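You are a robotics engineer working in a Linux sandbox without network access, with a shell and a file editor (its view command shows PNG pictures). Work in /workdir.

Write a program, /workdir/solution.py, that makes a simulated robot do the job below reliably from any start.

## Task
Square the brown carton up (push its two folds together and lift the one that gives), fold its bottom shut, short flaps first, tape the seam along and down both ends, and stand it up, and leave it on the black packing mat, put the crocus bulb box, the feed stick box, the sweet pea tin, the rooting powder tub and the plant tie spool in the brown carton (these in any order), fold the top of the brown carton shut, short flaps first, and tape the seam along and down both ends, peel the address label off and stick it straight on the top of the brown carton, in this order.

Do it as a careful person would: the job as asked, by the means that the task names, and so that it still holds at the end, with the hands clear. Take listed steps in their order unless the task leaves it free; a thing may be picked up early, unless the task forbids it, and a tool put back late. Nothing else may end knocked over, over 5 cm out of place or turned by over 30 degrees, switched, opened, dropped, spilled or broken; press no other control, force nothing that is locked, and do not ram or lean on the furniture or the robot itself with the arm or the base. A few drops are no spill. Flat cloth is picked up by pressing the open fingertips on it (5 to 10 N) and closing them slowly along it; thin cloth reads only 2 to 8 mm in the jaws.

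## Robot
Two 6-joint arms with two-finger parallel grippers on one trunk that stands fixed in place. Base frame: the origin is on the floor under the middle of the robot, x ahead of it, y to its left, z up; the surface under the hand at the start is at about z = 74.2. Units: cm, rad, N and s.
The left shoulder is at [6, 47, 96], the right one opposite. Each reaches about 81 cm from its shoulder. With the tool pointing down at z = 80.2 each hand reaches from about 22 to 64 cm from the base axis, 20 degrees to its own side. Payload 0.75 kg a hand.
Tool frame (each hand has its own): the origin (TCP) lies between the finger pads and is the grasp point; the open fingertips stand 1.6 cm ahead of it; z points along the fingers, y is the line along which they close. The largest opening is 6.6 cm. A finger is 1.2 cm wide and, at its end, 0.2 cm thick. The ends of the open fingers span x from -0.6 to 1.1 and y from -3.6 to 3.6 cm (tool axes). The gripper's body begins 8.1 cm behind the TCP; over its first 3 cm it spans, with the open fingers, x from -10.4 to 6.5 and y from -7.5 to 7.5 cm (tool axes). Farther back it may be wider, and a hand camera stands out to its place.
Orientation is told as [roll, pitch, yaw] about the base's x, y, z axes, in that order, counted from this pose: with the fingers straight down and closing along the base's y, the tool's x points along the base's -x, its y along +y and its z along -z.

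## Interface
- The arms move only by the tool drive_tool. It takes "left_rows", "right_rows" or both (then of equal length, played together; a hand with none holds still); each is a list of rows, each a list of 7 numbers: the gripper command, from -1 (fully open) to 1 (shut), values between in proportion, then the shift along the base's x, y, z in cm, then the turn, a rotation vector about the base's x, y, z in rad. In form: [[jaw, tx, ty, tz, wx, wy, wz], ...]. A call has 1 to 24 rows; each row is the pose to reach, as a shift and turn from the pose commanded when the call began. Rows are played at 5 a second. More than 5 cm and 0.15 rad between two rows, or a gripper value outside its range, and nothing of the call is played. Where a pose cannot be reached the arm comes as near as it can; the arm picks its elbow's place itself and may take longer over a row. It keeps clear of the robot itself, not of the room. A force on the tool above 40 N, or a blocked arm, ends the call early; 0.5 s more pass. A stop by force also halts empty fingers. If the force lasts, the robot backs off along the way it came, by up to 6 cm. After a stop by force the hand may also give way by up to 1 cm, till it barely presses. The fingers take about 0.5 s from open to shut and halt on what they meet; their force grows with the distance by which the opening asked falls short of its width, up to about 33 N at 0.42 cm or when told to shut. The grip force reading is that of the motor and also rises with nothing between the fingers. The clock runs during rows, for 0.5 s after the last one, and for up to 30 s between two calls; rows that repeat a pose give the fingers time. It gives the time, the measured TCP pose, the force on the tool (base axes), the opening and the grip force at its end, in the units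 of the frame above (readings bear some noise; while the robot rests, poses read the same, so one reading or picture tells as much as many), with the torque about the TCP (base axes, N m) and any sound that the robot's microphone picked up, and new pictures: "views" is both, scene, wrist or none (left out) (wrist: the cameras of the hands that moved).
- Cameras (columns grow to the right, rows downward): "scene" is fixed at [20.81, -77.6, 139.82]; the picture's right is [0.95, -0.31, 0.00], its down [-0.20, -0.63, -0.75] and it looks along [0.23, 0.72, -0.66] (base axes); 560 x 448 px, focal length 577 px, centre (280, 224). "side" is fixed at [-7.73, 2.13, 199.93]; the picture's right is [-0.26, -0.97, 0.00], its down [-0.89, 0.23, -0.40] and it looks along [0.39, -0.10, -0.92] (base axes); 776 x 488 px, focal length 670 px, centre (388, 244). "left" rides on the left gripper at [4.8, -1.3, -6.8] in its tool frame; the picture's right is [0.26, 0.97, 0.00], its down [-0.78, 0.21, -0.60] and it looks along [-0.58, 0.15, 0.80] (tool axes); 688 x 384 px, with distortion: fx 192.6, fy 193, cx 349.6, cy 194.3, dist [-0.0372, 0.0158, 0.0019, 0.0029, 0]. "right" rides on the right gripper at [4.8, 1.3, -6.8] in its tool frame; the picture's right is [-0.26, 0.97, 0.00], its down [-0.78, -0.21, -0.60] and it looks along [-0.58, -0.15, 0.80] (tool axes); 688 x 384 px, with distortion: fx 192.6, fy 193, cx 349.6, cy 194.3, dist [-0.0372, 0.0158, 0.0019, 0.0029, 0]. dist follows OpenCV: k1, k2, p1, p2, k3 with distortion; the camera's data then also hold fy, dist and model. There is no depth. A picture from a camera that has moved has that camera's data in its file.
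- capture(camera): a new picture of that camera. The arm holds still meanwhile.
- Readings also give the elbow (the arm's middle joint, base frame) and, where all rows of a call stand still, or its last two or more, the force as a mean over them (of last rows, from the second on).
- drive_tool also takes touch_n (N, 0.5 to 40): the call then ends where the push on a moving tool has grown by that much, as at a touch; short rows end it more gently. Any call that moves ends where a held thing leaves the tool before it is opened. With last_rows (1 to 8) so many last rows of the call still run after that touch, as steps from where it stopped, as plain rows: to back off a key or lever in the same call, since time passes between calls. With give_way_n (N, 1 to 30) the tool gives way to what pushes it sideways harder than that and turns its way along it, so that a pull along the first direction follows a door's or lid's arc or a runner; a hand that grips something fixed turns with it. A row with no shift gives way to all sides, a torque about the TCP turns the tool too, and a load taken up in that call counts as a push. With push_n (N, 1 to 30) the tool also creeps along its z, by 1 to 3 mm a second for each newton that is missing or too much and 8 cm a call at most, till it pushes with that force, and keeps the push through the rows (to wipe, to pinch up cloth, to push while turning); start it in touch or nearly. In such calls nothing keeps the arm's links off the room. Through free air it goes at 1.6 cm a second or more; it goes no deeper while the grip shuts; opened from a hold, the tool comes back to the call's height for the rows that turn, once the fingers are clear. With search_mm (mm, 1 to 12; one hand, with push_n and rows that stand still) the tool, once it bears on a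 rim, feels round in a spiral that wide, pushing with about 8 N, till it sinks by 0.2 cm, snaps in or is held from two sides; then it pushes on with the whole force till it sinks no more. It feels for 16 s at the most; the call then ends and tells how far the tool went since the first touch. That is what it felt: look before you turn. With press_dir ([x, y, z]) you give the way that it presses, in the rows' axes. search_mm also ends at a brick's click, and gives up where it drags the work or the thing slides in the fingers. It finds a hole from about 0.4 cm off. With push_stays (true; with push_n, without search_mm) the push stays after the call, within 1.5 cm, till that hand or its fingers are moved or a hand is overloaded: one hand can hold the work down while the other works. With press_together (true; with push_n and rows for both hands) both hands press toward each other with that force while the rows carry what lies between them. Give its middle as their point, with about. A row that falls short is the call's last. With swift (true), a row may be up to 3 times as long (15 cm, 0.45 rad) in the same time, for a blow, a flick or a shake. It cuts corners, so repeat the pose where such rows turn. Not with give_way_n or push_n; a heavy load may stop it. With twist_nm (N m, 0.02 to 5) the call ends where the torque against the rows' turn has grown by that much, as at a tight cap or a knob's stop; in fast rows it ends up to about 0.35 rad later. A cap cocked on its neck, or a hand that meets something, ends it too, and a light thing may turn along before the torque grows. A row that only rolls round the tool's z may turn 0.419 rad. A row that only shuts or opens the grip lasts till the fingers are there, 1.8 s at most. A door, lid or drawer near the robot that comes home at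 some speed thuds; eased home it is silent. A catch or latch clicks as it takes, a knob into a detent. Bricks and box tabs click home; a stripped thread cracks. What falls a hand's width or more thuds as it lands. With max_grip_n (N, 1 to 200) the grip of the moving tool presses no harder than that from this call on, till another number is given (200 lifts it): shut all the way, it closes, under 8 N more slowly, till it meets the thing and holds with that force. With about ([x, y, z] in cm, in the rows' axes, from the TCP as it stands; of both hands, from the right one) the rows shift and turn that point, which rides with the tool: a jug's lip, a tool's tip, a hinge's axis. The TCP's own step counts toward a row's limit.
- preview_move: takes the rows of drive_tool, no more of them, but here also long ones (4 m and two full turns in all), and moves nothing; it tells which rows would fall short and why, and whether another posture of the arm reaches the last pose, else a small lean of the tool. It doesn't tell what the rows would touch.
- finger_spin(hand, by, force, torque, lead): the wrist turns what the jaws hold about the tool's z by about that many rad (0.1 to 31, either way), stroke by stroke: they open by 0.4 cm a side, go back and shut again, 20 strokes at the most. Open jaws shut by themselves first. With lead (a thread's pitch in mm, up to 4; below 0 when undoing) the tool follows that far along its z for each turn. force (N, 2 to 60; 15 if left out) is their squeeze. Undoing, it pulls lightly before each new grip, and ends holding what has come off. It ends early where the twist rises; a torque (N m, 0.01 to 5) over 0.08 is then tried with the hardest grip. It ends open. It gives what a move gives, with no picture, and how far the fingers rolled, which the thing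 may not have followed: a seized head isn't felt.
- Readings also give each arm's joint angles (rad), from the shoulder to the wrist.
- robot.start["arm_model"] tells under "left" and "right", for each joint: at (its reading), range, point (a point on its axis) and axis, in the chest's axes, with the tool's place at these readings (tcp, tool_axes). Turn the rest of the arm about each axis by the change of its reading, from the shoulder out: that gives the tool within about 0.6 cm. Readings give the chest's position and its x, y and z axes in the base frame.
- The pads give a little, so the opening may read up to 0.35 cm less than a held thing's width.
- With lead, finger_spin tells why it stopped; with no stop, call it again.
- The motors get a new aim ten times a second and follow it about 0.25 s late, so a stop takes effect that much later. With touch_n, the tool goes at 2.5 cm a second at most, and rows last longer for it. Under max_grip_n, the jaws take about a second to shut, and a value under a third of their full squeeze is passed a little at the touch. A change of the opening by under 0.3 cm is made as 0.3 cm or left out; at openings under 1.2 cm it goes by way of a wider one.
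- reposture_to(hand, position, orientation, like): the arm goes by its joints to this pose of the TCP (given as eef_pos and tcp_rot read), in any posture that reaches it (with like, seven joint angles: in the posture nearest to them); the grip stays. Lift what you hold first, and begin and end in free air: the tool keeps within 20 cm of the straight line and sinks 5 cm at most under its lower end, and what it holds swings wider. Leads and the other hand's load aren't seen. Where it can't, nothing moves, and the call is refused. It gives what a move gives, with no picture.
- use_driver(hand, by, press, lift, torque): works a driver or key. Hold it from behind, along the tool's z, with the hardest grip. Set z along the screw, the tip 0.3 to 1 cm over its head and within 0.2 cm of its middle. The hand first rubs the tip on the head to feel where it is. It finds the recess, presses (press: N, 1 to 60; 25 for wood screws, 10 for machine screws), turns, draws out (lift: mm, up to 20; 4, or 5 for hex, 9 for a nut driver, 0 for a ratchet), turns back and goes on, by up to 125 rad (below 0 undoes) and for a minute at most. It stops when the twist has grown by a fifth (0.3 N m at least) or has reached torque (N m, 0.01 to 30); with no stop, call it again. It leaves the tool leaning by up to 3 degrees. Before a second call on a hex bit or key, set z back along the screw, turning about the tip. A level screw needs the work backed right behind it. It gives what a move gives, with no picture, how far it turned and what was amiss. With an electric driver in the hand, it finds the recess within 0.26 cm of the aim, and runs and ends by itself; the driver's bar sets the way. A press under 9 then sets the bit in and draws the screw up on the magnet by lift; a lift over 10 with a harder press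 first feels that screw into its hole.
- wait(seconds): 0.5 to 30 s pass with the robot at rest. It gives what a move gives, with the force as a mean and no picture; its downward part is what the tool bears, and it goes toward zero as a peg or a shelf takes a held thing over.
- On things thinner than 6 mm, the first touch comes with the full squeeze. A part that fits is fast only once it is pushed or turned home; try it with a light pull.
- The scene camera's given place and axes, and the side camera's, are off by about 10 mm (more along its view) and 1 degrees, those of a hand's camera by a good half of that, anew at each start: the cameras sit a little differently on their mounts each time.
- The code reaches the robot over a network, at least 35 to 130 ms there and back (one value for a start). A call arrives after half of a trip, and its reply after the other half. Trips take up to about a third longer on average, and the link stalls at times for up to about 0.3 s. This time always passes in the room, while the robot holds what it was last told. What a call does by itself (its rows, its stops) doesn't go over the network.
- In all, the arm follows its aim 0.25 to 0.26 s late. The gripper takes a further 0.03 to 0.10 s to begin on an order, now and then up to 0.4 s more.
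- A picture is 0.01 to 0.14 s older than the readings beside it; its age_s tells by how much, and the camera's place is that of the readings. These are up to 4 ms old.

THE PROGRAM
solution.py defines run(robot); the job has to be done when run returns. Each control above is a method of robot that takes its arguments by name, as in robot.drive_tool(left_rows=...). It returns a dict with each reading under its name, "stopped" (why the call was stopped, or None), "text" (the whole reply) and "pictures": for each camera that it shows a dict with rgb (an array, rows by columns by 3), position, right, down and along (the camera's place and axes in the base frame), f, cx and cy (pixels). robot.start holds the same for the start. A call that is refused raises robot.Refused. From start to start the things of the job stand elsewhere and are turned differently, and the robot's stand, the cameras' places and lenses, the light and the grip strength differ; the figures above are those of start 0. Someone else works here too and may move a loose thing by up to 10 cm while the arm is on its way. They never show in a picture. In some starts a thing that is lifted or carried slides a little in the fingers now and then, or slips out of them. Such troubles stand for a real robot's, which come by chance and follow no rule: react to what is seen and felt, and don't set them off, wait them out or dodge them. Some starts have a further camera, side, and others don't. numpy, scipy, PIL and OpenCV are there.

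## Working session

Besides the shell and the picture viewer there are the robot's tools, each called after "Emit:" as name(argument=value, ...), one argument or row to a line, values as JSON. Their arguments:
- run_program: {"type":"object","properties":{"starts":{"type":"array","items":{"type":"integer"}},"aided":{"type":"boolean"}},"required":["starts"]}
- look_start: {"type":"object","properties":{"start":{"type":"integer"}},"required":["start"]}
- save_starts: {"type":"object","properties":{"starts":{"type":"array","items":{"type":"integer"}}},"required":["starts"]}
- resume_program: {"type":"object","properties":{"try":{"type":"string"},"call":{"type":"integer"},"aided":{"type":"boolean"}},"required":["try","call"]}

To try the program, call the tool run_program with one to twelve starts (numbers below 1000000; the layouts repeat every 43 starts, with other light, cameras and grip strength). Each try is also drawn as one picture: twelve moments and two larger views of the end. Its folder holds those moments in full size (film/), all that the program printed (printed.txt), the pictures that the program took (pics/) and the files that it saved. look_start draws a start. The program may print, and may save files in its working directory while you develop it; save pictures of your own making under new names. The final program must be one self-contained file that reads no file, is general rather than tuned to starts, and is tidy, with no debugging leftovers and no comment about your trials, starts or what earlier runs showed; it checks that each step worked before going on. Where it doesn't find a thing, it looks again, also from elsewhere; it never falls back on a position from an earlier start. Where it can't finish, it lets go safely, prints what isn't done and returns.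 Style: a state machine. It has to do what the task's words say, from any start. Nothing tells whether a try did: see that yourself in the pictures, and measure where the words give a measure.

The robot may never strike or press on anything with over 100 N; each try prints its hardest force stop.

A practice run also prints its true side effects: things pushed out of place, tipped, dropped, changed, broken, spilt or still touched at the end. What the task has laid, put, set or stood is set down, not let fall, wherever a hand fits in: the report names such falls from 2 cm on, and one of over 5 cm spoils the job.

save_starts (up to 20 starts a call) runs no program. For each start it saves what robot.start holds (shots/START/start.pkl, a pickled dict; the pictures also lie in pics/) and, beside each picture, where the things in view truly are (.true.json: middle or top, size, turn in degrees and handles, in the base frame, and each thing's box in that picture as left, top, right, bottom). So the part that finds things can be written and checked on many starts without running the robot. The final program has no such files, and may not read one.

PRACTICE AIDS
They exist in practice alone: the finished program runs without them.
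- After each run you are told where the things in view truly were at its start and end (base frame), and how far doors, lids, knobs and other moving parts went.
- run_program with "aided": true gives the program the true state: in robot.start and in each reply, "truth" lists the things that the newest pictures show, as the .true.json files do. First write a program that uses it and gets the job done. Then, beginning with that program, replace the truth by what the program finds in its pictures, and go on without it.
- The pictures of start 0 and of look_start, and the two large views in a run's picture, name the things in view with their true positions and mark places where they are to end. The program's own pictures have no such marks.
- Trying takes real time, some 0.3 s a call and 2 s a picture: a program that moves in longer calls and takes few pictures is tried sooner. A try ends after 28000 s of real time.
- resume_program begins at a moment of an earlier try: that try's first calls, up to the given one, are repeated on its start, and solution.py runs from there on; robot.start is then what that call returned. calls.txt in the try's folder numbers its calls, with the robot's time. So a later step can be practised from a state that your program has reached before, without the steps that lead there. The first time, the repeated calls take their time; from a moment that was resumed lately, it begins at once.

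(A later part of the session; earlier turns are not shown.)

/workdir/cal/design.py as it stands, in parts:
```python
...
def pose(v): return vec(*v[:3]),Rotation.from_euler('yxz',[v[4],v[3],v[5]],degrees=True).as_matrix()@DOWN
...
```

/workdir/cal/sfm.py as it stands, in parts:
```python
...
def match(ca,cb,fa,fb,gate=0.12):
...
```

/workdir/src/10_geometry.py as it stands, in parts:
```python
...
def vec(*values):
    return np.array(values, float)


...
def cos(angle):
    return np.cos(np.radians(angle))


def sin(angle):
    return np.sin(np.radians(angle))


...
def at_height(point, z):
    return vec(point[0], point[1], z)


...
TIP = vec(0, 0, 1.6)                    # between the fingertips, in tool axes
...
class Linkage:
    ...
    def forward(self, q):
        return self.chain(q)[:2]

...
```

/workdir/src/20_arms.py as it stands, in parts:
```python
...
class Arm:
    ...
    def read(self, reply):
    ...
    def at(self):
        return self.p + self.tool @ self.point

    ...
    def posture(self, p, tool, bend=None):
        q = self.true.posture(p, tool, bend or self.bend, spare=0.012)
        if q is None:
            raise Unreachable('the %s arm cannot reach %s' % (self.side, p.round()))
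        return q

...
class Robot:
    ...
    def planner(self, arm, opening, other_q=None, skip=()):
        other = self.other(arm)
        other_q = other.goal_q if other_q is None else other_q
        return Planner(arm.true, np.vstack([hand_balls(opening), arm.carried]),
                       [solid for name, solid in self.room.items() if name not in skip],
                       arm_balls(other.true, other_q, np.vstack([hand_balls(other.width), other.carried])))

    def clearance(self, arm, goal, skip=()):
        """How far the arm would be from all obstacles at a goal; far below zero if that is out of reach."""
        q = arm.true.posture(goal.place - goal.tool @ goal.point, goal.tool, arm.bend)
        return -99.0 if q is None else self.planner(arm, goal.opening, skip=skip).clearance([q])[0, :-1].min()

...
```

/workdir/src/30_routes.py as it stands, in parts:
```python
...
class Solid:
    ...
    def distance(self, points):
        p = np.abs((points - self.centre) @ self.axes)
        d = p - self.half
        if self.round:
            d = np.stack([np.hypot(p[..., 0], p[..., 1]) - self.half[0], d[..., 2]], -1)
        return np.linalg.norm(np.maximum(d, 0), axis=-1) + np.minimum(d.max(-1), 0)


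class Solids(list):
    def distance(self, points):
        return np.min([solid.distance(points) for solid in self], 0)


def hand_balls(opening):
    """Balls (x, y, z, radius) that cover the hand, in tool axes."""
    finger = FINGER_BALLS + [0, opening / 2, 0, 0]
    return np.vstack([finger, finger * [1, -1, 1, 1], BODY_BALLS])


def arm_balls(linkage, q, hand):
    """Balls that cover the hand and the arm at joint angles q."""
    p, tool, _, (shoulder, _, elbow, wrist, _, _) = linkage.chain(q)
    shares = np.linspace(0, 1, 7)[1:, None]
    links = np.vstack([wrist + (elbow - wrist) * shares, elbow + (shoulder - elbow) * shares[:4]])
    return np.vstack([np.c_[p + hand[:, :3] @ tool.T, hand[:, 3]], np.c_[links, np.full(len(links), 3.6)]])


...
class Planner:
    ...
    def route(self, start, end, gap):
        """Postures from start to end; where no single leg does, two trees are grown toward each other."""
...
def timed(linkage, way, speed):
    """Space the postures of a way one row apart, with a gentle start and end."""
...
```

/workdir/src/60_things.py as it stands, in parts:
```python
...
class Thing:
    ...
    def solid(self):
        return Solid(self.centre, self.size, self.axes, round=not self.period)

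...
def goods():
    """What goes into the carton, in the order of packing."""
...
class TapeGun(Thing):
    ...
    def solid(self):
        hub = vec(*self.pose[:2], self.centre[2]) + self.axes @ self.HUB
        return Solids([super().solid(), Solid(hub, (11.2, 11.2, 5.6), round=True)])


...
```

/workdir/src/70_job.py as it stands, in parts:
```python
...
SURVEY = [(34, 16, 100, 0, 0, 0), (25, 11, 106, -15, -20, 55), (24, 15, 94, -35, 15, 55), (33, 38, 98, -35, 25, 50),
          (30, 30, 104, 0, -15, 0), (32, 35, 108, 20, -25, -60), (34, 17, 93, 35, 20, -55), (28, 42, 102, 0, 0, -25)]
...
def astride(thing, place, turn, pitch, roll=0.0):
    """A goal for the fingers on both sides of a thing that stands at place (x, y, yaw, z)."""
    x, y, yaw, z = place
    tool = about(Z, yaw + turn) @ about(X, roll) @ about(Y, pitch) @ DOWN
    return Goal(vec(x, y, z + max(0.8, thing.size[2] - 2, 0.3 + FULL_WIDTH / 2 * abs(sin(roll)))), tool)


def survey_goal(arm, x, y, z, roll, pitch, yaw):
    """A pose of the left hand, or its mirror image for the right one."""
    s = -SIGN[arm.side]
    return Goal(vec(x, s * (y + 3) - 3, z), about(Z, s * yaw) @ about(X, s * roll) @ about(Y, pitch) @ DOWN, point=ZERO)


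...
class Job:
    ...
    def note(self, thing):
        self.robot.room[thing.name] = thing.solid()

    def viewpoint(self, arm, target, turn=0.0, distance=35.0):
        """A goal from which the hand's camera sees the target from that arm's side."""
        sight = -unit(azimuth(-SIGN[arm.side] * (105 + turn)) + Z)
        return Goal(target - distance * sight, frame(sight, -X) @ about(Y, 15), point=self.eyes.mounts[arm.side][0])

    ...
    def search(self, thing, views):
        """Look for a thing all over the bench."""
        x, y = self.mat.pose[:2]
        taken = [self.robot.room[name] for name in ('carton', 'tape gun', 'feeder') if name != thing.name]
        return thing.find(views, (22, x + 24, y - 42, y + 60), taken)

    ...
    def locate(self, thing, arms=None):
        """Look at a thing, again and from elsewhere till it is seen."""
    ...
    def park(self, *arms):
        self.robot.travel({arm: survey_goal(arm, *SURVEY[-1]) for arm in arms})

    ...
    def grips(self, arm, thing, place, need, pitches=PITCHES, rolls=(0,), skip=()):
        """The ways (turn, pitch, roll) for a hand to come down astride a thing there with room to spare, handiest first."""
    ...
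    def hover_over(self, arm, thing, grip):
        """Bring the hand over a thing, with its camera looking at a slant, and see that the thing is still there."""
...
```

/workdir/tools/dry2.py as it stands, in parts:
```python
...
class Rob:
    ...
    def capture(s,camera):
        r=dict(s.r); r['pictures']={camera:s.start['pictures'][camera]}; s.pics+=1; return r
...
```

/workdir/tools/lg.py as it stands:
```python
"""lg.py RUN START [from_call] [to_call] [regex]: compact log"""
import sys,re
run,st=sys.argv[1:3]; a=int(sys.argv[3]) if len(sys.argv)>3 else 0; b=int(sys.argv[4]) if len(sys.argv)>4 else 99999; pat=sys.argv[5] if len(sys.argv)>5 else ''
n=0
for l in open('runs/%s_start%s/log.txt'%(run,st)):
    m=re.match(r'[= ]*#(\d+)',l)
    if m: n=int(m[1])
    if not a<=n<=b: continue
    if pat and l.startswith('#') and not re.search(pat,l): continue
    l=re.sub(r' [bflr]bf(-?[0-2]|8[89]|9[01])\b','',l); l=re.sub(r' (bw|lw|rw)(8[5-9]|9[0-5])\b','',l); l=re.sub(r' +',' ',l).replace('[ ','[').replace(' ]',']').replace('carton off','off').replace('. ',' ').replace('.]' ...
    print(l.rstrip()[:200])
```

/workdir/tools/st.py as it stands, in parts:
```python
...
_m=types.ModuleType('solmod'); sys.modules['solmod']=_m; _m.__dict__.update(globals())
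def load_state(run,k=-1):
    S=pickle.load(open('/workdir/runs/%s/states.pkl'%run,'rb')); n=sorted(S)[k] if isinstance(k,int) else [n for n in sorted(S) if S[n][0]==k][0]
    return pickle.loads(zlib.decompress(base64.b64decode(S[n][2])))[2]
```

View /workdir/runs/140_start13/film.png

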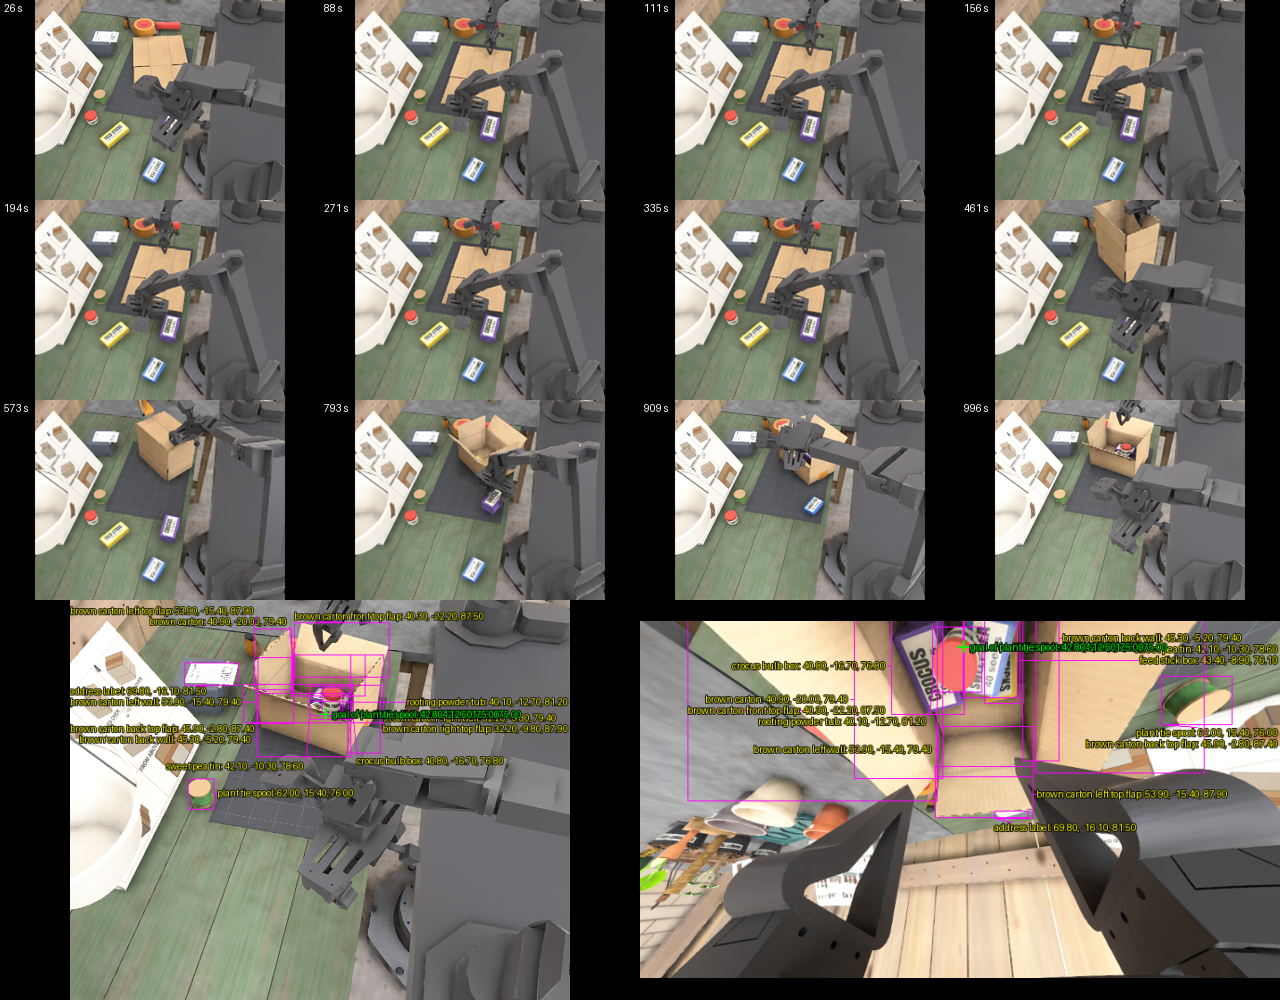

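```bash
cd /workdir && cat tools/st.py; cat > tmp/q.py <<'EOF'
exec(open('tools/st.py').read())
EOF
sed -n 1,60p tools/dry3.py
```

```text
exec(open('/workdir/tools/vw.py').read())
import types,sys,zlib,base64
_m=types.ModuleType('solmod'); sys.modules['solmod']=_m; _m.__dict__.update(globals())
def load_state(run,k=-1):
    S=pickle.load(open('/workdir/runs/%s/states.pkl'%run,'rb')); n=sorted(S)[k] if isinstance(k,int) else [n for n in sorted(S) if S[n][0]==k][0]
    return pickle.loads(zlib.decompress(base64.b64decode(S[n][2])))[2]
# dry run of the job on layouts with perfect arms and no pictures: reach and clearance
import sys
exec(open('/workdir/tools/vw.py').read())
exec(compile(open('/workdir/src/70_job.py').read().replace('if given > 0.4','if True').replace('if flat > 36.7','if True'),'/workdir/src/70_job.py','exec'))
args=[a for a in sys.argv[1:] if '=' not in a]; OPT=dict(a.split('=') for a in sys.argv[1:] if '=' in a)
for _f in OPT.get('x','').split(): exec(open('/workdir/'+_f).read())
STIFFNESS=STIFFNESS*1e6
for k in SIGN: FRICTION[k]=FRICTION[k]*0; SAG[k]=SAG[k]*0
SOFTNESS=SOFTNESS*0
def dbg(*a): pass
gun_dbg=good_dbg=dbg
def check(c,m):
    if not c and ('no hand' in m or 'cannot' in m or 'swing' in m): raise Failed(m)
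_pick=Job.pick_up
def pick(s,arm,thing,grip): s.robot.link.handling=thing.name; out.append('%s:%s%s%s'%(arm.side[0],thing.name.split()[-2][:4],list(grip),thing.pose.round())) if 'moves' in OPT and (OPT['moves']=='1' or thing.period and (grip[0]%180 or grip[2])) else 0; _pick(s,arm,thing,grip)
Job.pick_up=pick
class Fake:
    class Refused(Exception): pass
    def __init__(s,st):
        s.start=pickle.load(open('/workdir/shots/%d/start.pkl'%st,'rb')); s.r={k:v for k,v in s.start.items() if k not in('pictures','arm_model')}; s.r['stopped']=None; s.t=0; s.n=0; s.L={h:Linkage(h) for h in SIGN}
        s.q={h:np.delete(s.start[h+'_joint angles'],2) for h in SIGN}; s.pose={h:(vec(*s.start[h+'_eef_pos']),Rotation.from_euler('xyz',s.start[h+'_tcp_rot']).as_matrix()@DOWN) for h in SIGN}; s.low={}; s.pics=0
    def put(s,h,p,R): s.pose[h]=(p,R); s.r[h+'_eef_pos']=p; s.r[h+'_tcp_rot']=Rotation.from_matrix(R@DOWN).as_euler('xyz'); s.r[h+'_joint angles']=np.insert(s.q[h],2,0)
    def drive_tool(s,**kw):
        P=dict(s.pose); n=max(len(kw.get(h+'_rows') or []) for h in SIGN)
        for k in range(n):
            B={}
            for h in SIGN:
                rows=kw.get(h+'_rows'); arm=getattr(s.job,h)
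                if rows:
                    r=np.array(rows[k]); p,R=P[h][0]+r[1:4],rotation(r[4:])@P[h][1]; q=s.L[h].inverse(p,R,s.q[h]); s.mark(h[0]+':jump',2-10*np.abs(q-s.q[h]).max()+4); s.q[h]=q; s.put(h,p,R); s.r[h+'_gripper_width']=3.3*(1-r[0])
                    s.mark(h[0]+':joint',margin(q)*30); s.mark(h[0]+':elbow',(q[2]-0.45)*10); s.mark(h[0]+':wrist',(abs(q[4])-0.1)*10)
                B[h]=arm_balls(arm.true,s.q[h],np.vstack([hand_balls(s.r[h+'_gripper_width']),arm.carried]))
                if rows:
                    for name,so in s.job.robot.room.items():
                        if name==getattr(s,'handling',0) and state in('pack','make_room'): continue
                        b=B[h][8:] if name in('carton','table') or (name=='tape gun' and s.q[h][4]<0) else B[h]
                        if name=='table' and len(arm.carried): b=np.delete(B[h],np.r_[:8,25:25+len(arm.carried)],0)
                        d=so.distance(b[:,:3])-b[:,3]; s.ball='b%d'%(d.argmin()+(len(B[h])-len(b)))
                        s.mark(h[0]+':'+name.split()[0],d.min()+(9 if name=='carton' else 0))
            s.mark('arms',ball_gap(B['left'],B['right']))
        s.t+=0.2*n+0.6; s.n+=1
        return dict(s.r)
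    def mark(s,k,v):
        if v<s.low.get(k,99):
            s.low[k]=v
            if v<0.5:
                f=sys._getframe()
                while f and '70_job' not in f.f_code.co_filename: f=f.f_back
                s.where[k]='%s@%d'%(s.ball,f.f_lineno if f else 0)
    where={}; ball=''
    def reposture_to(s,hand,position,orientation,like):
        s.q[hand]=np.delete(like,2); s.put(hand,np.array(position),Rotation.from_euler('xyz',orientation).as_matrix()@DOWN); s.t+=4; return dict(s.r)
    def wait(s,seconds): s.t+=seconds; return dict(s.r)
def look(s,*names): s.robot.link.pics+=len(names); return []
Eyes.look=look; Eyes.calibrate=lambda s,v:dict(left=999,right=999)
def track(s,views,guess=None,*a,**k):
    if s.pose is None: s.pose=LAY[s.name].copy()
    s.take(s.pose.copy()); return True
Thing.track=Thing.find=track
Robot.feel=lambda s,arms,way,reach:s.play({a:a.line((a.wanted+0.6*way,)) for a in arms})
```

```bash
cd /workdir && cat > tmp/q.py <<'EOF'
exec(open('tools/st.py').read())
exec(open('src/70_job.py').read()); _m.__dict__.update(globals())
J=load_state('140_start13',0); robot=J.robot; R=J.right; c=J.carton; c.pose[:4]=(38.8,-11.1,-41.4,1); J.note(c)
target=at_height(c.centre,max(82,c.base+c.size[2]-4))
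for more in (0,25,50,-25,70):
    g=J.viewpoint(R,target,more)
    if robot.clearance(R,g)>1: break
q0=R.posture(g.place-g.tool@g.point,g.tool); R.goal_q=q0
g=survey_goal(J.left,*SURVEY[-1]); J.left.goal_q=J.left.posture(g.place,g.tool)
thing=J.goods[0]; grip=(0,-20,0)
tip,tool=astride(thing,thing.place,*grip)[:2]
q1=R.posture(tip+5*Z-tool@TIP,tool)
P=robot.planner(R,6.6); way=P.route(q0,q1,2.0); print(list(robot.room),P.need.round(1))
for q in timed(R.true,way,1):
    p,T=R.true.forward(q); b=arm_balls(R.true,q,P.hand); d=c.solid().distance(b[:,:3])-b[:,3]; k=d.argmin(); v=b[k,:3]-c.at()
    print(p.round(1),q.round(2),'ball',k,round(d.min(),1),vec(v@c.e,v@c.n,v[2]).round(1))
EOF
python3 tmp/q.py
```

```text
['table', 'stand', 'pole', 'planter', 'leaflet', 'feeder', 'carton', 'rooting powder tub', 'plant tie spool', 'tape gun', 'sweet pea tin'] [2.  2.  2.  2.  2.  2.  1.2 2.  2.  2.  2.  2. ]
[ 38.2 -29.  100.2] [ 0.17  0.    1.95  0.71  1.22 -0.26] ball 4 6.3 [ 12.7 -15.2  12.5]
[ 40.2 -25.9 100.9] [ 0.28  0.06  1.81  0.63  1.19 -0.18] ball 4 6.4 [ 12.5 -11.5  13.4]
[ 42.1 -22.8 101.7] [ 0.38  0.13  1.67  0.53  1.18 -0.11] ball 4 6.2 [12.3 -7.9 14.3]
[ 43.8 -20.1 102.3] [ 0.46  0.21  1.52  0.43  1.19 -0.06] ball 4 7.0 [12.1 -4.6 15.2]
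[ 45.3 -17.6 102.9] [ 0.52  0.29  1.37  0.34  1.23 -0.01] ball 4 7.8 [11.8 -1.6 16. ]
[ 46.7 -15.4 103.4] [0.57 0.37 1.22 0.27 1.27 0.02] ball 4 8.5 [11.6  1.  16.7]
[ 47.8 -13.5 103.9] [0.61 0.45 1.07 0.2  1.33 0.04] ball 4 9.2 [11.4  3.3 17.4]
[ 49.2 -11.7 104.2] [0.65 0.51 0.94 0.14 1.34 0.06] ball 4 9.7 [11.4  5.7 17.9]
[ 51.3  -9.7 104.4] [0.68 0.56 0.87 0.05 1.26 0.09] ball 4 10.2 [11.6  8.6 18.3]
[ 53.   -7.5 104.5] [ 0.72  0.62  0.78 -0.03  1.2   0.13] ball 4 11.2 [11.6 11.4 18.6]
[ 51.8  -4.6 102.6] [ 0.78  0.67  0.77 -0.07  1.17  0.15] ball 4 9.6 [ 8.8 13.  16.8]
[ 50.3  -1.7 100.7] [ 0.84  0.71  0.76 -0.1   1.14  0.16] ball 4 8.1 [ 5.8 14.3 15. ]
[48.6  1.1 98.7] [ 0.9   0.75  0.75 -0.14  1.1   0.17] ball 4 6.8 [ 2.8 15.4 13.2]
[46.7  3.7 96.9] [ 0.96  0.79  0.74 -0.17  1.07  0.18] ball 4 5.7 [-0.4 16.3 11.4]
[44.6  6.2 95. ] [ 1.01  0.84  0.73 -0.2   1.04  0.2 ] ball 4 4.8 [-3.6 17.   9.6]
[42.3  8.6 93.1] [ 1.07  0.88  0.71 -0.24  1.01  0.21] ball 5 4.0 [-6.6 16.6  9.4]
[39.9 10.8 91.2] [ 1.12  0.92  0.7  -0.27  0.98  0.22] ball 21 2.9 [-13.9   8.8  11.7]
[37.3 12.8 89.4] [ 1.18  0.96  0.69 -0.3   0.96  0.23] ball 6 2.6 [-12.8  15.8   8.1]
[34.6 14.7 87.6] [ 1.23  1.    0.68 -0.33  0.93  0.24] ball 13 3.6 [-14.5  10.4  11. ]
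[31.8 16.3 85.8] [ 1.29  1.04  0.67 -0.36  0.9   0.25] ball 13 4.7 [-17.5  10.    9.2]
[30.4 16.2 84.1] [ 1.29  1.04  0.7  -0.32  0.88  0.21] ball 13 4.9 [-18.1   9.6   7.7]
[31.  14.2 82.6] [ 1.24  1.02  0.76 -0.18  0.91  0.08] ball 13 2.9 [-15.9   9.5   6.4]
[31.3 13.  81.7] [ 1.21  1.02  0.78 -0.1   0.94  0.01] ball 13 1.7 [-14.6   9.5   5.6]
[31.4 12.5 81.3] [ 1.2   1.02  0.78 -0.07  0.95 -0.02] ball 13 1.3 [-14.    9.5   5.2]
```

```bash
cd /workdir && for s in 0 2 6 8 13 22 30 37 47 60 76 81; do echo "== $s"; python3 - $s <<'EOF'
import sys,re
st='';out=[]
for l in open('runs/105_start%s/log.txt'%sys.argv[1]):
    if l.startswith('=='): st=l.split()[-1]
    m=re.match(r'#(\d+) see (\w+) .*?q([\d.]+) moved ([\d.]+)',l)
    if m and (float(m[4])>2 or float(m[3])<1): out.append('%s:%s:%s q%s m%s'%(m[1],st[:9],m[2],m[3],m[4]))
print('; '.join(out)[:900])
EOF
done
```

```text
== 0
119:square_up:carton q0.9 m2.1; 119:square_up:carton q1.1 m4.6; 199:square_up:carton q1.8 m2.5; 292:seal:carton q1.7 m2.1; 559:pack:rooting q1.0 m5.1; 567:pack:carton q1.5 m2.2; 570:pack:rooting q0.7 m2.0; 572:pack:rooting q1.1 m2.1; 648:pack:carton q1.5 m2.3; 701:fold_shor:carton q1.5 m2.8; 713:fold_shor:carton q1.5 m4.0; 739:seal:carton q1.6 m2.9; 752:seal:carton q1.6 m2.8; 767:seal:carton q1.6 m3.1; 781:seal:carton q1.6 m3.3
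== 2
175:square_up:carton q0.9 m0.6; 175:square_up:carton q0.4 m4.7; 175:square_up:carton q0.9 m0.4; 231:seal:carton q1.6 m2.1; 339:pack:feed q2.2 m2.2; 360:pack:feed q2.2 m6.1
== 6
30:make_room:crocus q2.5 m6.1; 37:make_room:crocus q2.4 m2.7
== 8
56:make_room:sweet q2.0 m3.8
== 13
598:pack:crocus q2.1 m7.0; 702:pack:carton q1.5 m2.9; 796:seal:carton q1.5 m4.9; 834:seal:carton q1.4 m10.1
== 22
241:pack:feed q0.9 m0.1; 464:seal:carton q1.7 m2.7; 501:seal:carton q1.7 m8.7; 521:seal:tape q0.0 m5.7; 522:seal:tape q0.5 m11.2
== 30
239:seal:carton q1.7 m2.5
== 37
158:seal:carton q1.7 m2.7; 277:pack:feed q2.1 m8.2; 535:seal:carton q1.9 m2.8; 575:seal:carton q1.8 m7.7; 591:seal:carton q1.9 m2.7
== 47
192:square_up:carton q1.7 m3.7; 229:square_up:carton q1.2 m9.2; 334:seal:carton q1.6 m2.2; 656:seal:carton q1.7 m2.3; 703:seal:carton q1.1 m9.3
== 60
115:square_up:carton q1.8 m3.9; 137:square_up:carton q1.8 m2.5; 171:square_up:carton q0.8 m1.5; 171:square_up:carton q1.2 m4.4; 247:square_up:carton q1.8 m3.2; 317:square_up:carton q1.8 m3.1; 408:seal:carton q1.7 m2.3; 464:seal:carton q1.6 m2.8
== 76
497:seal:tape q1.3 m2.6
== 81
155:seal:carton q1.7 m2.1; 307:pack:crocus q2.0 m5.0; 500:seal:carton q1.8 m2.1
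```

```bash
cd /workdir && cat > tmp/x2.py <<'EOF'
def x_way(J):
    robot,R,c=J.robot,J.right,J.carton; thing=J.goods[0]
    grip=next(J.grips(R,thing,thing.place,0.3,(-15,-10,-20,-5,-25)))
    J.locate(c); J.park(J.left)
    _call=robot.call
    def call(control,**kw):
        rep=_call(control,**kw)
        if control=='drive_tool':
            d=c.solid().distance(arm_balls(R.true,R.q,hand_balls(6.6))[:,:3])-arm_balls(R.true,R.q,hand_balls(6.6))[:,3]
            print('#',R.p,np.round(R.q*100).astype(int),rep['right_elbow'],rep['right_contact_force'],'clear %.1f b%d'%(d.min(),d.argmin())); LINK.capture(camera='scene')
        return rep
    robot.call=call; robot.rows_per_call=4
    J.hover_over(R,thing,grip); del robot.call
    return 'done'
EOF
./mk -r 105_start13 659 FIRST=x_way tmp/x2.py
```

```text
105_start13 659; 
```

Emit:
resume_program(
  try="105_start13",
  call=659,
  aided=true,
)

```text
start 13: the program ran to its end; ended at 921 s after 16 calls; force stops 0; side effects: sw carton back top is still touched; picture: runs/141_start13/film.png
truly, at the start (base frame, cm): brown carton middle [40.4, -4.4, 74.4], turned -74.0 degrees; black packing mat top [43.5, -2.0, 74.2], turned 90.0 degrees; crocus bulb box middle [31.6, 24.7, 76.1], turned -94.0 degrees; brown carton inside top [36.2, -5.6, 82.0], turned -74.0 degrees; feed stick box middle [51.0, 30.7, 75.2], turned -121.0 degrees; sweet pea tin middle [34.2, 40.8, 75.1], turned 73.0 degrees; rooting powder tub middle [61.8, 25.8, 76.0], turned -72.0 degrees; plant tie spool middle [62.0, 15.4, 76.0], turned -32.0 degrees; address label middle [69.8, -16.1, 81.5], turned -82.0 degrees; brown carton left bottom flap middle [31.3, -3.3, 75.0], turned to 0.0 degrees (shut 90.0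, open 0.0); brown carton front bottom flap middle [31.9, -6.8, 74.4], turned to 0.0 degrees (shut 90.0, open 0.0); brown carton left wall middle [39.5, -1.0, 75.0], turned to 2.0 degrees (shut 90.0, open 0.0); brown carton back bottom flap middle [36.0, -21.2, 75.3], turned to 0.0 degrees (shut 90.0, open 0.0); brown carton back wall middle [44.5, -18.8, 75.3], turned to 178.0 degrees (shut 90.0, open 0.0); brown carton left top flap middle [47.7, 1.3, 75.0], turned to 0.0 degrees (shut 90.0, open 0.0); brown carton front top flap middle [49.0, -2.0, 74.4], turned to 0.0 degrees (shut 90.0, open 0.0)
truly, at the end (base frame, cm): brown carton middle [40.3, -17.3, 79.5], turned 170.0 degrees; black packing mat top [43.5, -2.0, 74.2], turned 90.0 degrees; crocus bulb box middle [40.4, -12.6, 76.8], turned 170.0 degrees; brown carton inside top [41.7, -9.7, 75.0], turned 170.0 degrees; feed stick box middle [42.1, -6.1, 76.1], turned -10.0 degrees; sweet pea tin middle [32.0, 13.6, 75.3], turned -114.0 degrees; rooting powder tub middle [61.8, 25.8, 76.0], turned -72.0 degrees; plant tie spool middle [62.0, 15.4, 76.0], turned -32.0 degrees; address label middle [69.8, -16.1, 81.5], turned -82.0 degrees; brown carton back top flap middle [44.3, 1.5, 84.6], turned to -89.2 degrees (shut 90.0, open 0.0); brown carton back wall middle [43.7, -2.3, 79.4], turned to 87.7 degrees (shut 90.0, open 0.0); brown carton right wall middle [31.0, -7.8, 79.4], turned to 92.3 degrees (shut 90.0, open 0.0); brown carton right top flap middle [31.0, -7.8, 87.9], turned to -0.0 degrees (shut 90.0, open 0.0); brown carton right bottom flap middle [34.7, -8.6, 74.8], turned to 90.0 degrees (shut 90.0, open 0.0); brown carton back bottom flap middle [43.0, -6.0, 74.4], turned to 90.0 degrees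 (shut 90.0, open 0.0); brown carton front bottom flap middle [41.0, -13.5, 74.4], turned to 90.3 degrees (shut 90.0, open 0.0)
truly, parts that move: brown carton left bottom flap turns from 90 (shut) to 0 (open) degrees: 0 at the start, 0 to 90.2 on the way, 90.2 at the end; brown carton front bottom flap turns from 90 (shut) to 0 (open) degrees: 0 at the start, 0 to 90.4 on the way, 90.3 at the end; brown carton left wall turns from 90 (shut) to 0 (open) degrees: 2 at the start, 2 to 92.3 on the way, 92.3 at the end; brown carton back bottom flap turns from 90 (shut) to 0 (open) degrees: 0 at the start, 0 to 90 on the way, 90 at the end; brown carton back wall turns from 90 (shut) to 0 (open) degrees: 178 at the start, 87.7 to 178 on the way, 87.7 at the end; brown carton left top flap turns from 90 (shut) to 0 (open) degrees: 0 at the start, -0.5 to 0 on the way, -0.5 at the end; brown carton front top flap turns from 90 (shut) to 0 (open) degrees: 0 at the start, -37.6 to 0 on the way, -37.6 at the end; brown carton right wall turns from 90 (shut) to 0 (open) degrees: 92.3 at the start, 92.3 to 92.3 on the way, 92.3 at the end
10:22:43 end #675 t921 real 15
```

```bash
cd /workdir && cat runs/141_start13/log.txt | cut -c1-170
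```

```text
== #659 t904 r0 x_way
#663 see carton [ 38.8 -11.1 -41.5   1.    6.7   3.8 -38.1 -46.8] q1.5 moved 0.4 carton off [-0.2  0.3  0.5]_[ 33.8 -16.5  79.4] y139 t90 btf-39 bw87 ftf-37 ltf0 lw92 rtf
# [ 44.  -19.3 102.1] [ 48  23 149  42 119  -4] [17.19, -41.22, 123.91] [-6.8, -3.5, -2.3] clear 6.8 b4
# [ 49.4  -5.7 101.9] [ 77  58  94   2 114  13] [21.41, -32.21, 117.89] [-8.0, -7.2, -3.6] clear 8.7 b4
# [45.2  4.7 95.8] [ 97  81  74 -13 108  15] [20.51, -25.7, 112.49] [-1.9, -1.7, 1.4] clear 4.8 b4
  #671 MOVED brown carton by [1. 0. 0. 7. 0.] in hover_over>travel
# [36.  12.3 87.2] [117  95  75 -20  95  12] [17.01, -21.3, 108.5] [1.4, 1.2, 5.2] clear 1.5 b7
  #673 MOVED brown carton by [ 5.5 -0.8  0.1 24.   0. ] in hover_over>travel
# [31.1 12.9 82. ] [121 101  78  -7  95  -2] [16.19, -20.21, 106.8] [-0.9, 1.1, 5.7] clear 1.7 b13
#675 see sweet pea tin [32.2 14.1 65. ] q1.9 moved 1.2 ([32.0, 13.6, 75.3], -114.0, 0)
end #675 t921 real 15
```

```bash
cd /workdir && python3 tools/lg.py 105 60 360 500 'see carton|down|held|tilt' | cut -c1-175 | head -40; echo; python3 tools/lg.py 105 22 440 505 'see carton|down|held|tilt' | cut -c1-200 | head -20
```

```text
#366 down l[0.1 0.4 0.6] F[2 0 0] w6.6 r[0.2 0.1 0.3] F[1 1 8] w0.2 _[45.6 -8.8 86.8] y135 t90 btf0
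== #368 t445 r379 fold_short_flaps
#372 see carton [40.3 -14.3 -45.5 0.6 5.1 3 3.5 1.2] q1.5 moved 0.5 off [-0.1 0 0.5]_[45.6 -8.8 86.8] y135 t90 rtf0
#384 see carton [40.5 -15.5 -47.1 -0.6 127.3 3.9 3.1 -0.3] q1.6 moved 1.2 off [-0.1 -0.1 1.1]_[45.9 -10.2 86.8] y134 t90 lbf93 rtf0
 #389 STOP stopped in row 1 (right hand): the held thing left the tool
#396 see carton [39.9 -14.7 -44.1 1.2 90 93.1 2.3 -1.1] q1.6 moved 1.0 off [0.1 -0.1 1.1]_[45.1 -9.3 86.8] y137 t90 lbf93 rbf95 rtf0
== #396 t496 r405 seal
#399 right down l[-0.8 -0.6 0.1] F[-4 4 1] w0.0 r[-0.7 0.1 -0.2] F[-1 3 12] w6.5 _[44.3 -10.9 86.8] y137 t90 btf8 lbf93 rbf95
#400 down l[-0.6 0.1 -0.4] F[3 -4 10] w0.0 r[-0.7 0.2 -0.2] F[-3 4 14] w6.5 _[44.1 -10.6 86.8] y137 t90 ftf1 lbf93 rbf95
#404 held l[0 0.3 0.5] F[0 2 17] w6.6 r[0 0.2 0.1] F[4 3 1] w6.5 _[44.9 -11.3 86.8] y137 t90 lbf93 rbf95 rtf0
#408 see carton [40.6 -17.2 -43.4 -0.3 90 90 90 90] q1.7 moved 2.3 off [-0.9 -0.5 0.4]_[44.9 -11.3 86.8] y137 t90 ftf1 lbf93 rbf95 rtf0
seal: the left arm cannot reach [44 -14 95]
 #440 heard snap
#452 see carton [40.3 -17.2 -43.7 -2.9 90 90 108.8 107.5] q1.7 moved 0.3 off [-0.7 -0.1 0.7]_[45 -11.2 86.8] y137 t90 lbf93 rbf95 rtf0
#455 right down l[-1.3 -1.1 0] F[-2 0 1] w0.0 r[-0.1 0 -0.1] F[-2 2 17] w6.5 _[45.2 -11 86.8] y137 t90 btf0 lbf93 rbf95
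#456 down l[-1.9 -0.6 -0.5] F[2 -7 11] w0.0 r[-0.1 0 -0.1] F[0 0 16] w6.5 _[45.3 -11 86.8] y137 t90 btf0 lbf93 rbf95
#460 held l[-0.1 0.3 0.5] F[0 -1 18] w6.6 r[0.1 0.1 -0.2] F[-1 0 -3] w6.6 _[46.7 -11.6 86.8] y136 t90 lbf93 rbf95 rtf0
#464 see carton [41.9 -17.7 -46 -3.3 90 90 90 90] q1.6 moved 2.8 off [-0.8 0.1 2]_[46.7 -11.6 86.8] y136 t90 btf-1 ftf1 lbf93 rbf95
seal: the left arm cannot reach [47 -8 100]
 #495 heard snap

#440 see carton [40.6 -13.4 -45.5 1.6 99.7 6.4 -37 -37] q1.6 moved 0.3 off [-0.4 -0.5 -0.5]_[34.4 -18.9 79.4] y134 t90 btf-37 ftf-37 ltf91 rtf0
#452 see carton [40.3 -13.5 -44.9 2 90 108 -36.9 -36.8] q1.6 moved 0.3 off [-0.4 -0.6 -0.1]_[34.1 -19 79.5] y135 t90 btf-37 ftf-37 ltf91 rtf91
== #452 t788 r603 seal
#455 right down l[-0.7 -0.7 0] F[-7 9 1] w0.0 r[-0.7 -0.1 -0.4] F[-1 3 10] w6.6 _[33.3 -19.9 79.4] y136 t90 btf-19 ftf90 ltf91 rtf91
#456 down l[-3.5 -1.7 -0.7] F[-1 -8 10] w0.0 r[-1 0.3 -0.4] F[0 4 8] w6.5 _[33.2 -17.7 79.4] y130 t90 btf85 ftf90 ltf91 rtf91
#460 held l[0.2 -0.1 0.2] F[-1 5 16] w6.6 r[-0.2 -0.1 -0.1] F[5 3 -1] w6.6 _[34.8 -17.4 79.4] y123 t90 btf43 ftf89 ltf91 rtf91
#464 see carton [42.2 -13.4 -56.7 1.9 90 90 90 90] q1.7 moved 2.7 off [-0.6 -0.7 -0.3]_[34.8 -17.4 79.4] y123 t90 btf43 ftf89 ltf91 rtf91
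seal: the roller does not get round the corner
 #492 STOP stopped in row 15 (right hand): the held thing left the tool
 #492 heard thud
#501 see carton [37.7 -6 -53.3 2 90 90 47.3 55.7] q1.7 moved 8.7 off [-0.2 -0.6 -0.7]_[30.8 -10.7 79.4] y126 t90 btf42 ftf53 ltf91 rtf91
#505 see carton [37.7 -6.1 -53.1 3.8 90 90 46.8 55.2] q1.8 moved 0.1 off [-0.4 -0.6 -0.9]_[30.8 -10.7 79.4] y126 t90 btf42 ftf53 ltf91 rtf91
```

```bash
cd /workdir && cat > tools/flaps.py <<'EOF'
import sys,re,glob,numpy as np
for f in sorted(glob.glob('runs/%s_start*/log.txt'%sys.argv[1])):
    L=open(f).read().split('\n'); last=None
    for i,l in enumerate(L):
        m=re.search(r'_\[ *([-\d.]+) +([-\d.]+) +([-\d.]+) *\] y(-?\d+)',l)
        if not m: continue
        x,y,z,yaw=map(float,m.groups()); s=1 if z<83 else -1
        c=np.array([x-s*7.67*-np.sin(np.radians(yaw)),y-s*7.67*np.cos(np.radians(yaw))]); e=np.array([.707,-.707]); n=np.array([.707,.707])
        if ' right down ' in l:
            p0=last; o='%s %s %s'%(f.split('/')[1][9:],l.split()[0],'top' if s>0 else 'bot')
        if ' right down ' in l or re.match(r'#\d+ (down|held) l',l) and 'p0' in dir() and p0 is not None:
            d=c-p0[0]; o+=' | s%.1f n%.1f y%d'%(d@e,d@n,yaw-p0[1]); lf=re.search(r'l\[(.*?)\]',l)[1].split(); lf=np.array(list(map(float,lf)))[:2]; o+=' (L s%.1f n%.1f)'%(lf@e,lf@n)
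            o+=' '+'/'.join(re.findall(r'[bf]%sf(-?\d+)'%('t' if s>0 else 'b'),l))
            if ' held ' in l: print(o); p0=None
        last=(c,yaw)
EOF
python3 tools/flaps.py 105; python3 tools/flaps.py 106
```

```text
0 #283 bot | s0.5 n-1.8 y-1 (L s-0.1 n-1.0) 90/1 | s0.3 n-1.7 y-1 (L s-0.6 n-0.6) 90/90 | s1.1 n-1.6 y1 (L s-0.4 n0.1) 90/90
13 #434 bot | s0.6 n-1.3 y0 (L s-0.2 n-0.9) 90/1 | s0.6 n-1.4 y0 (L s-0.2 n-0.4) 90/90 | s1.2 n-1.2 y0 (L s-0.1 n0.0) 90/90
13 #787 top | s1.8 n4.6 y11 (L s0.1 n1.1) -66/3 | s0.7 n5.4 y7 (L s-0.9 n-0.4) -61/-6 | s0.7 n5.4 y7 (L s-0.6 n1.0) -11
2 #222 bot | s0.7 n-1.7 y-1 (L s-0.2 n-0.9) 90/1 | s0.6 n-1.8 y-1 (L s-0.3 n-0.3) 90/90 | s1.1 n-1.6 y-1 (L s-0.1 n0.3) 90/88
2 #585 top | s0.1 n-1.5 y1 (L s-0.1 n-1.0) -22/90 | s0.1 n-1.5 y1 (L s-0.8 n-1.7) 90/90 | s1.3 n-1.6 y0 (L s0.1 n0.3) 89/90
22 #133 bot | s0.6 n-1.3 y0 (L s0.1 n-1.0) 90/1 | s0.6 n-1.3 y0 (L s-0.4 n-0.5) 90/90 | s1.1 n-1.1 y0 (L s-0.2 n0.2) 90/89
22 #455 top | s-0.1 n-1.2 y1 (L s-0.0 n-1.0) -19/90 | s-0.9 n0.3 y-5 (L s-1.3 n-3.7) 85/90 | s1.0 n1.5 y-12 (L s0.2 n0.1) 43/89
22 #508 top | s0.0 n0.0 y0 (L s-0.1 n-1.0) 43/90 | s0.0 n0.0 y0 (L s-0.8 n-2.5) 89/90 | s1.1 n0.2 y-2 (L s0.1 n0.4) 90/90
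22 #535 top | s0.0 n0.0 y0 (L s-0.5 n-1.5) 53/90 | s0.0 n0.0 y0 (L s-0.8 n-2.0) 89/90 | s0.8 n0.0 y-1 (L s0.1 n0.2) 90/90
22 #559 top | s0.0 n0.0 y0 (L s-0.4 n-1.4) 53/90 | s0.0 n0.0 y0 (L s-0.9 n-2.1) 89/90 | s0.6 n0.1 y0 (L s0.2 n0.2) 90/90
22 #583 top | s0.0 n0.0 y0 (L s-0.4 n-1.3) 53/90 | s0.0 n0.0 y0 (L s-0.8 n-2.1) 89/90 | s0.8 n0.0 y-1 (L s0.1 n0.1) 90/90
22 #607 top | s0.0 n0.0 y0 (L s-0.4 n-1.6) 53/90 | s0.0 n0.0 y0 (L s-0.8 n-2.0) 89/90 | s0.8 n0.1 y-1 (L s-0.0 n0.3) 90/90
30 #230 bot | s0.7 n-1.8 y0 (L s0.1 n-0.9) 90/1 | s0.6 n-1.8 y0 (L s-0.2 n-0.2) 90/89 | s1.2 n-2.0 y2 (L s0.1 n1.2) 90/84
30 #543 top | s0.2 n-1.9 y1 (L s-0.2 n-0.9) -23/90 | s0.2 n-1.9 y1 (L s-0.7 n-1.1) 90/90 | s1.2 n-1.9 y2 (L s-0.1 n0.1) 89/90
37 #149 bot | s1.1 n-2.0 y1 (L s-0.1 n-1.0) 90/1 | s1.0 n-2.0 y1 (L s0.0 n0.0) 90/83 | s1.8 n-2.1 y4 (L s-0.1 n0.3) 90/90
37 #526 top | s0.6 n-2.4 y1 (L s0.0 n-1.1) -27/90 | s0.6 n-2.4 y1 (L s-0.8 n-1.2) 90/90 | s2.2 n-2.5 y2 (L s-0.1 n-0.1) 90/90
37 #582 top | s0.0 n0.0 y0 (L s-0.1 n-1.3) 53/90 | s0.0 n0.0 y0 (L s-1.4 n-2.1) 89/90 | s1.7 n0.6 y-3 (L s-0.1 n-0.2) 90/89
47 #325 bot | s0.8 n-2.0 y0 (L s-0.3 n-1.0) 90/1 | s0.7 n-2.0 y0 (L s0.2 n0.4) 90/81 | s1.1 n-1.8 y0 (L s-0.0 n0.3) 90/90
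47 #647 top | s0.4 n-2.1 y1 (L s-0.2 n-1.1) -24/90 | s0.4 n-2.1 y1 (L s-0.6 n-1.1) 90/90 | s1.9 n-2.0 y2 (L s0.0 n-0.1) 90/90
6 #211 bot | s0.4 n-1.7 y0 (L s0.0 n-1.1) 90/1 | s0.3 n-1.8 y0 (L s-0.4 n-0.6) 90/90 | s0.8 n-1.7 y1 (L s-0.1 n0.2) 90/89
6 #524 top | s0.1 n-1.8 y1 (L s-0.2 n-1.2) -20/90 | s-1.2 n-0.3 y-3 (L s-1.3 n-2.9) 88/90 | s-0.0 n0.0 y-5 (L s-0.1 n0.0) 90/90
60 #399 bot | s0.6 n-1.7 y0 (L s-0.1 n-1.0) 90/1 | s0.2 n-1.6 y0 (L s-0.5 n-0.4) 90/90 | s1.3 n-1.6 y0 (L s-0.2 n0.2) 90/89
60 #455 bot | s0.0 n0.3 y0 (L s-0.1 n-1.7) 90/90 | s0.1 n0.4 y0 (L s-0.9 n-1.8) 90/90 | s1.4 n0.9 y-1 (L s-0.3 n0.1) 90/90
76 #484 bot | s0.6 n-1.8 y1 (L s0.2 n-1.1) 90/1 | s0.5 n-1.9 y1 (L s-0.2 n-0.4) 90/90 | s1.0 n-2.1 y3 (L s0.1 n1.6) 90/85
76 #806 top | s0.4 n-0.9 y1 (L s-0.4 n-0.6) -21/89 | s0.4 n-0.9 y1 (L s-1.0 n-0.4) 90/90 | s1.7 n-1.1 y4 (L s-0.1 n0.4) 90/90
81 #146 bot | s0.8 n-1.8 y0 (L s-0.1 n-0.9) 90/1 | s0.7 n-1.8 y0 (L s-0.1 n-0.1) 90/87 | s1.2 n-1.6 y0 (L s-0.1 n0.5) 90/88
81 #491 top | s0.4 n-1.8 y0 (L s-0.1 n-1.0) -23/90 | s0.4 n-1.8 y0 (L s-0.6 n-0.9) 90/90 | s2.1 n-1.5 y0 (L s0.1 n0.1) 89/90Traceback (most recent call last):
  File "/workdir/tools/flaps.py", line 12, in <module>
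    d=c-p0[0]; o+=' | s%.1f n%.1f y%d'%(d@e,d@n,yaw-p0[1]); lf=re.search(r'l\[(.*?)\]',l)[1].split(); lf=np.array(list(map(float,lf)))[:2]; o+=' (L s%.1f n%.1f)'%(lf@e,lf@n)
                                                               ~~~~~~~~~~~~~~~~~~~~~~~~~~^^^
TypeError: 'NoneType' object is not subscriptable
```

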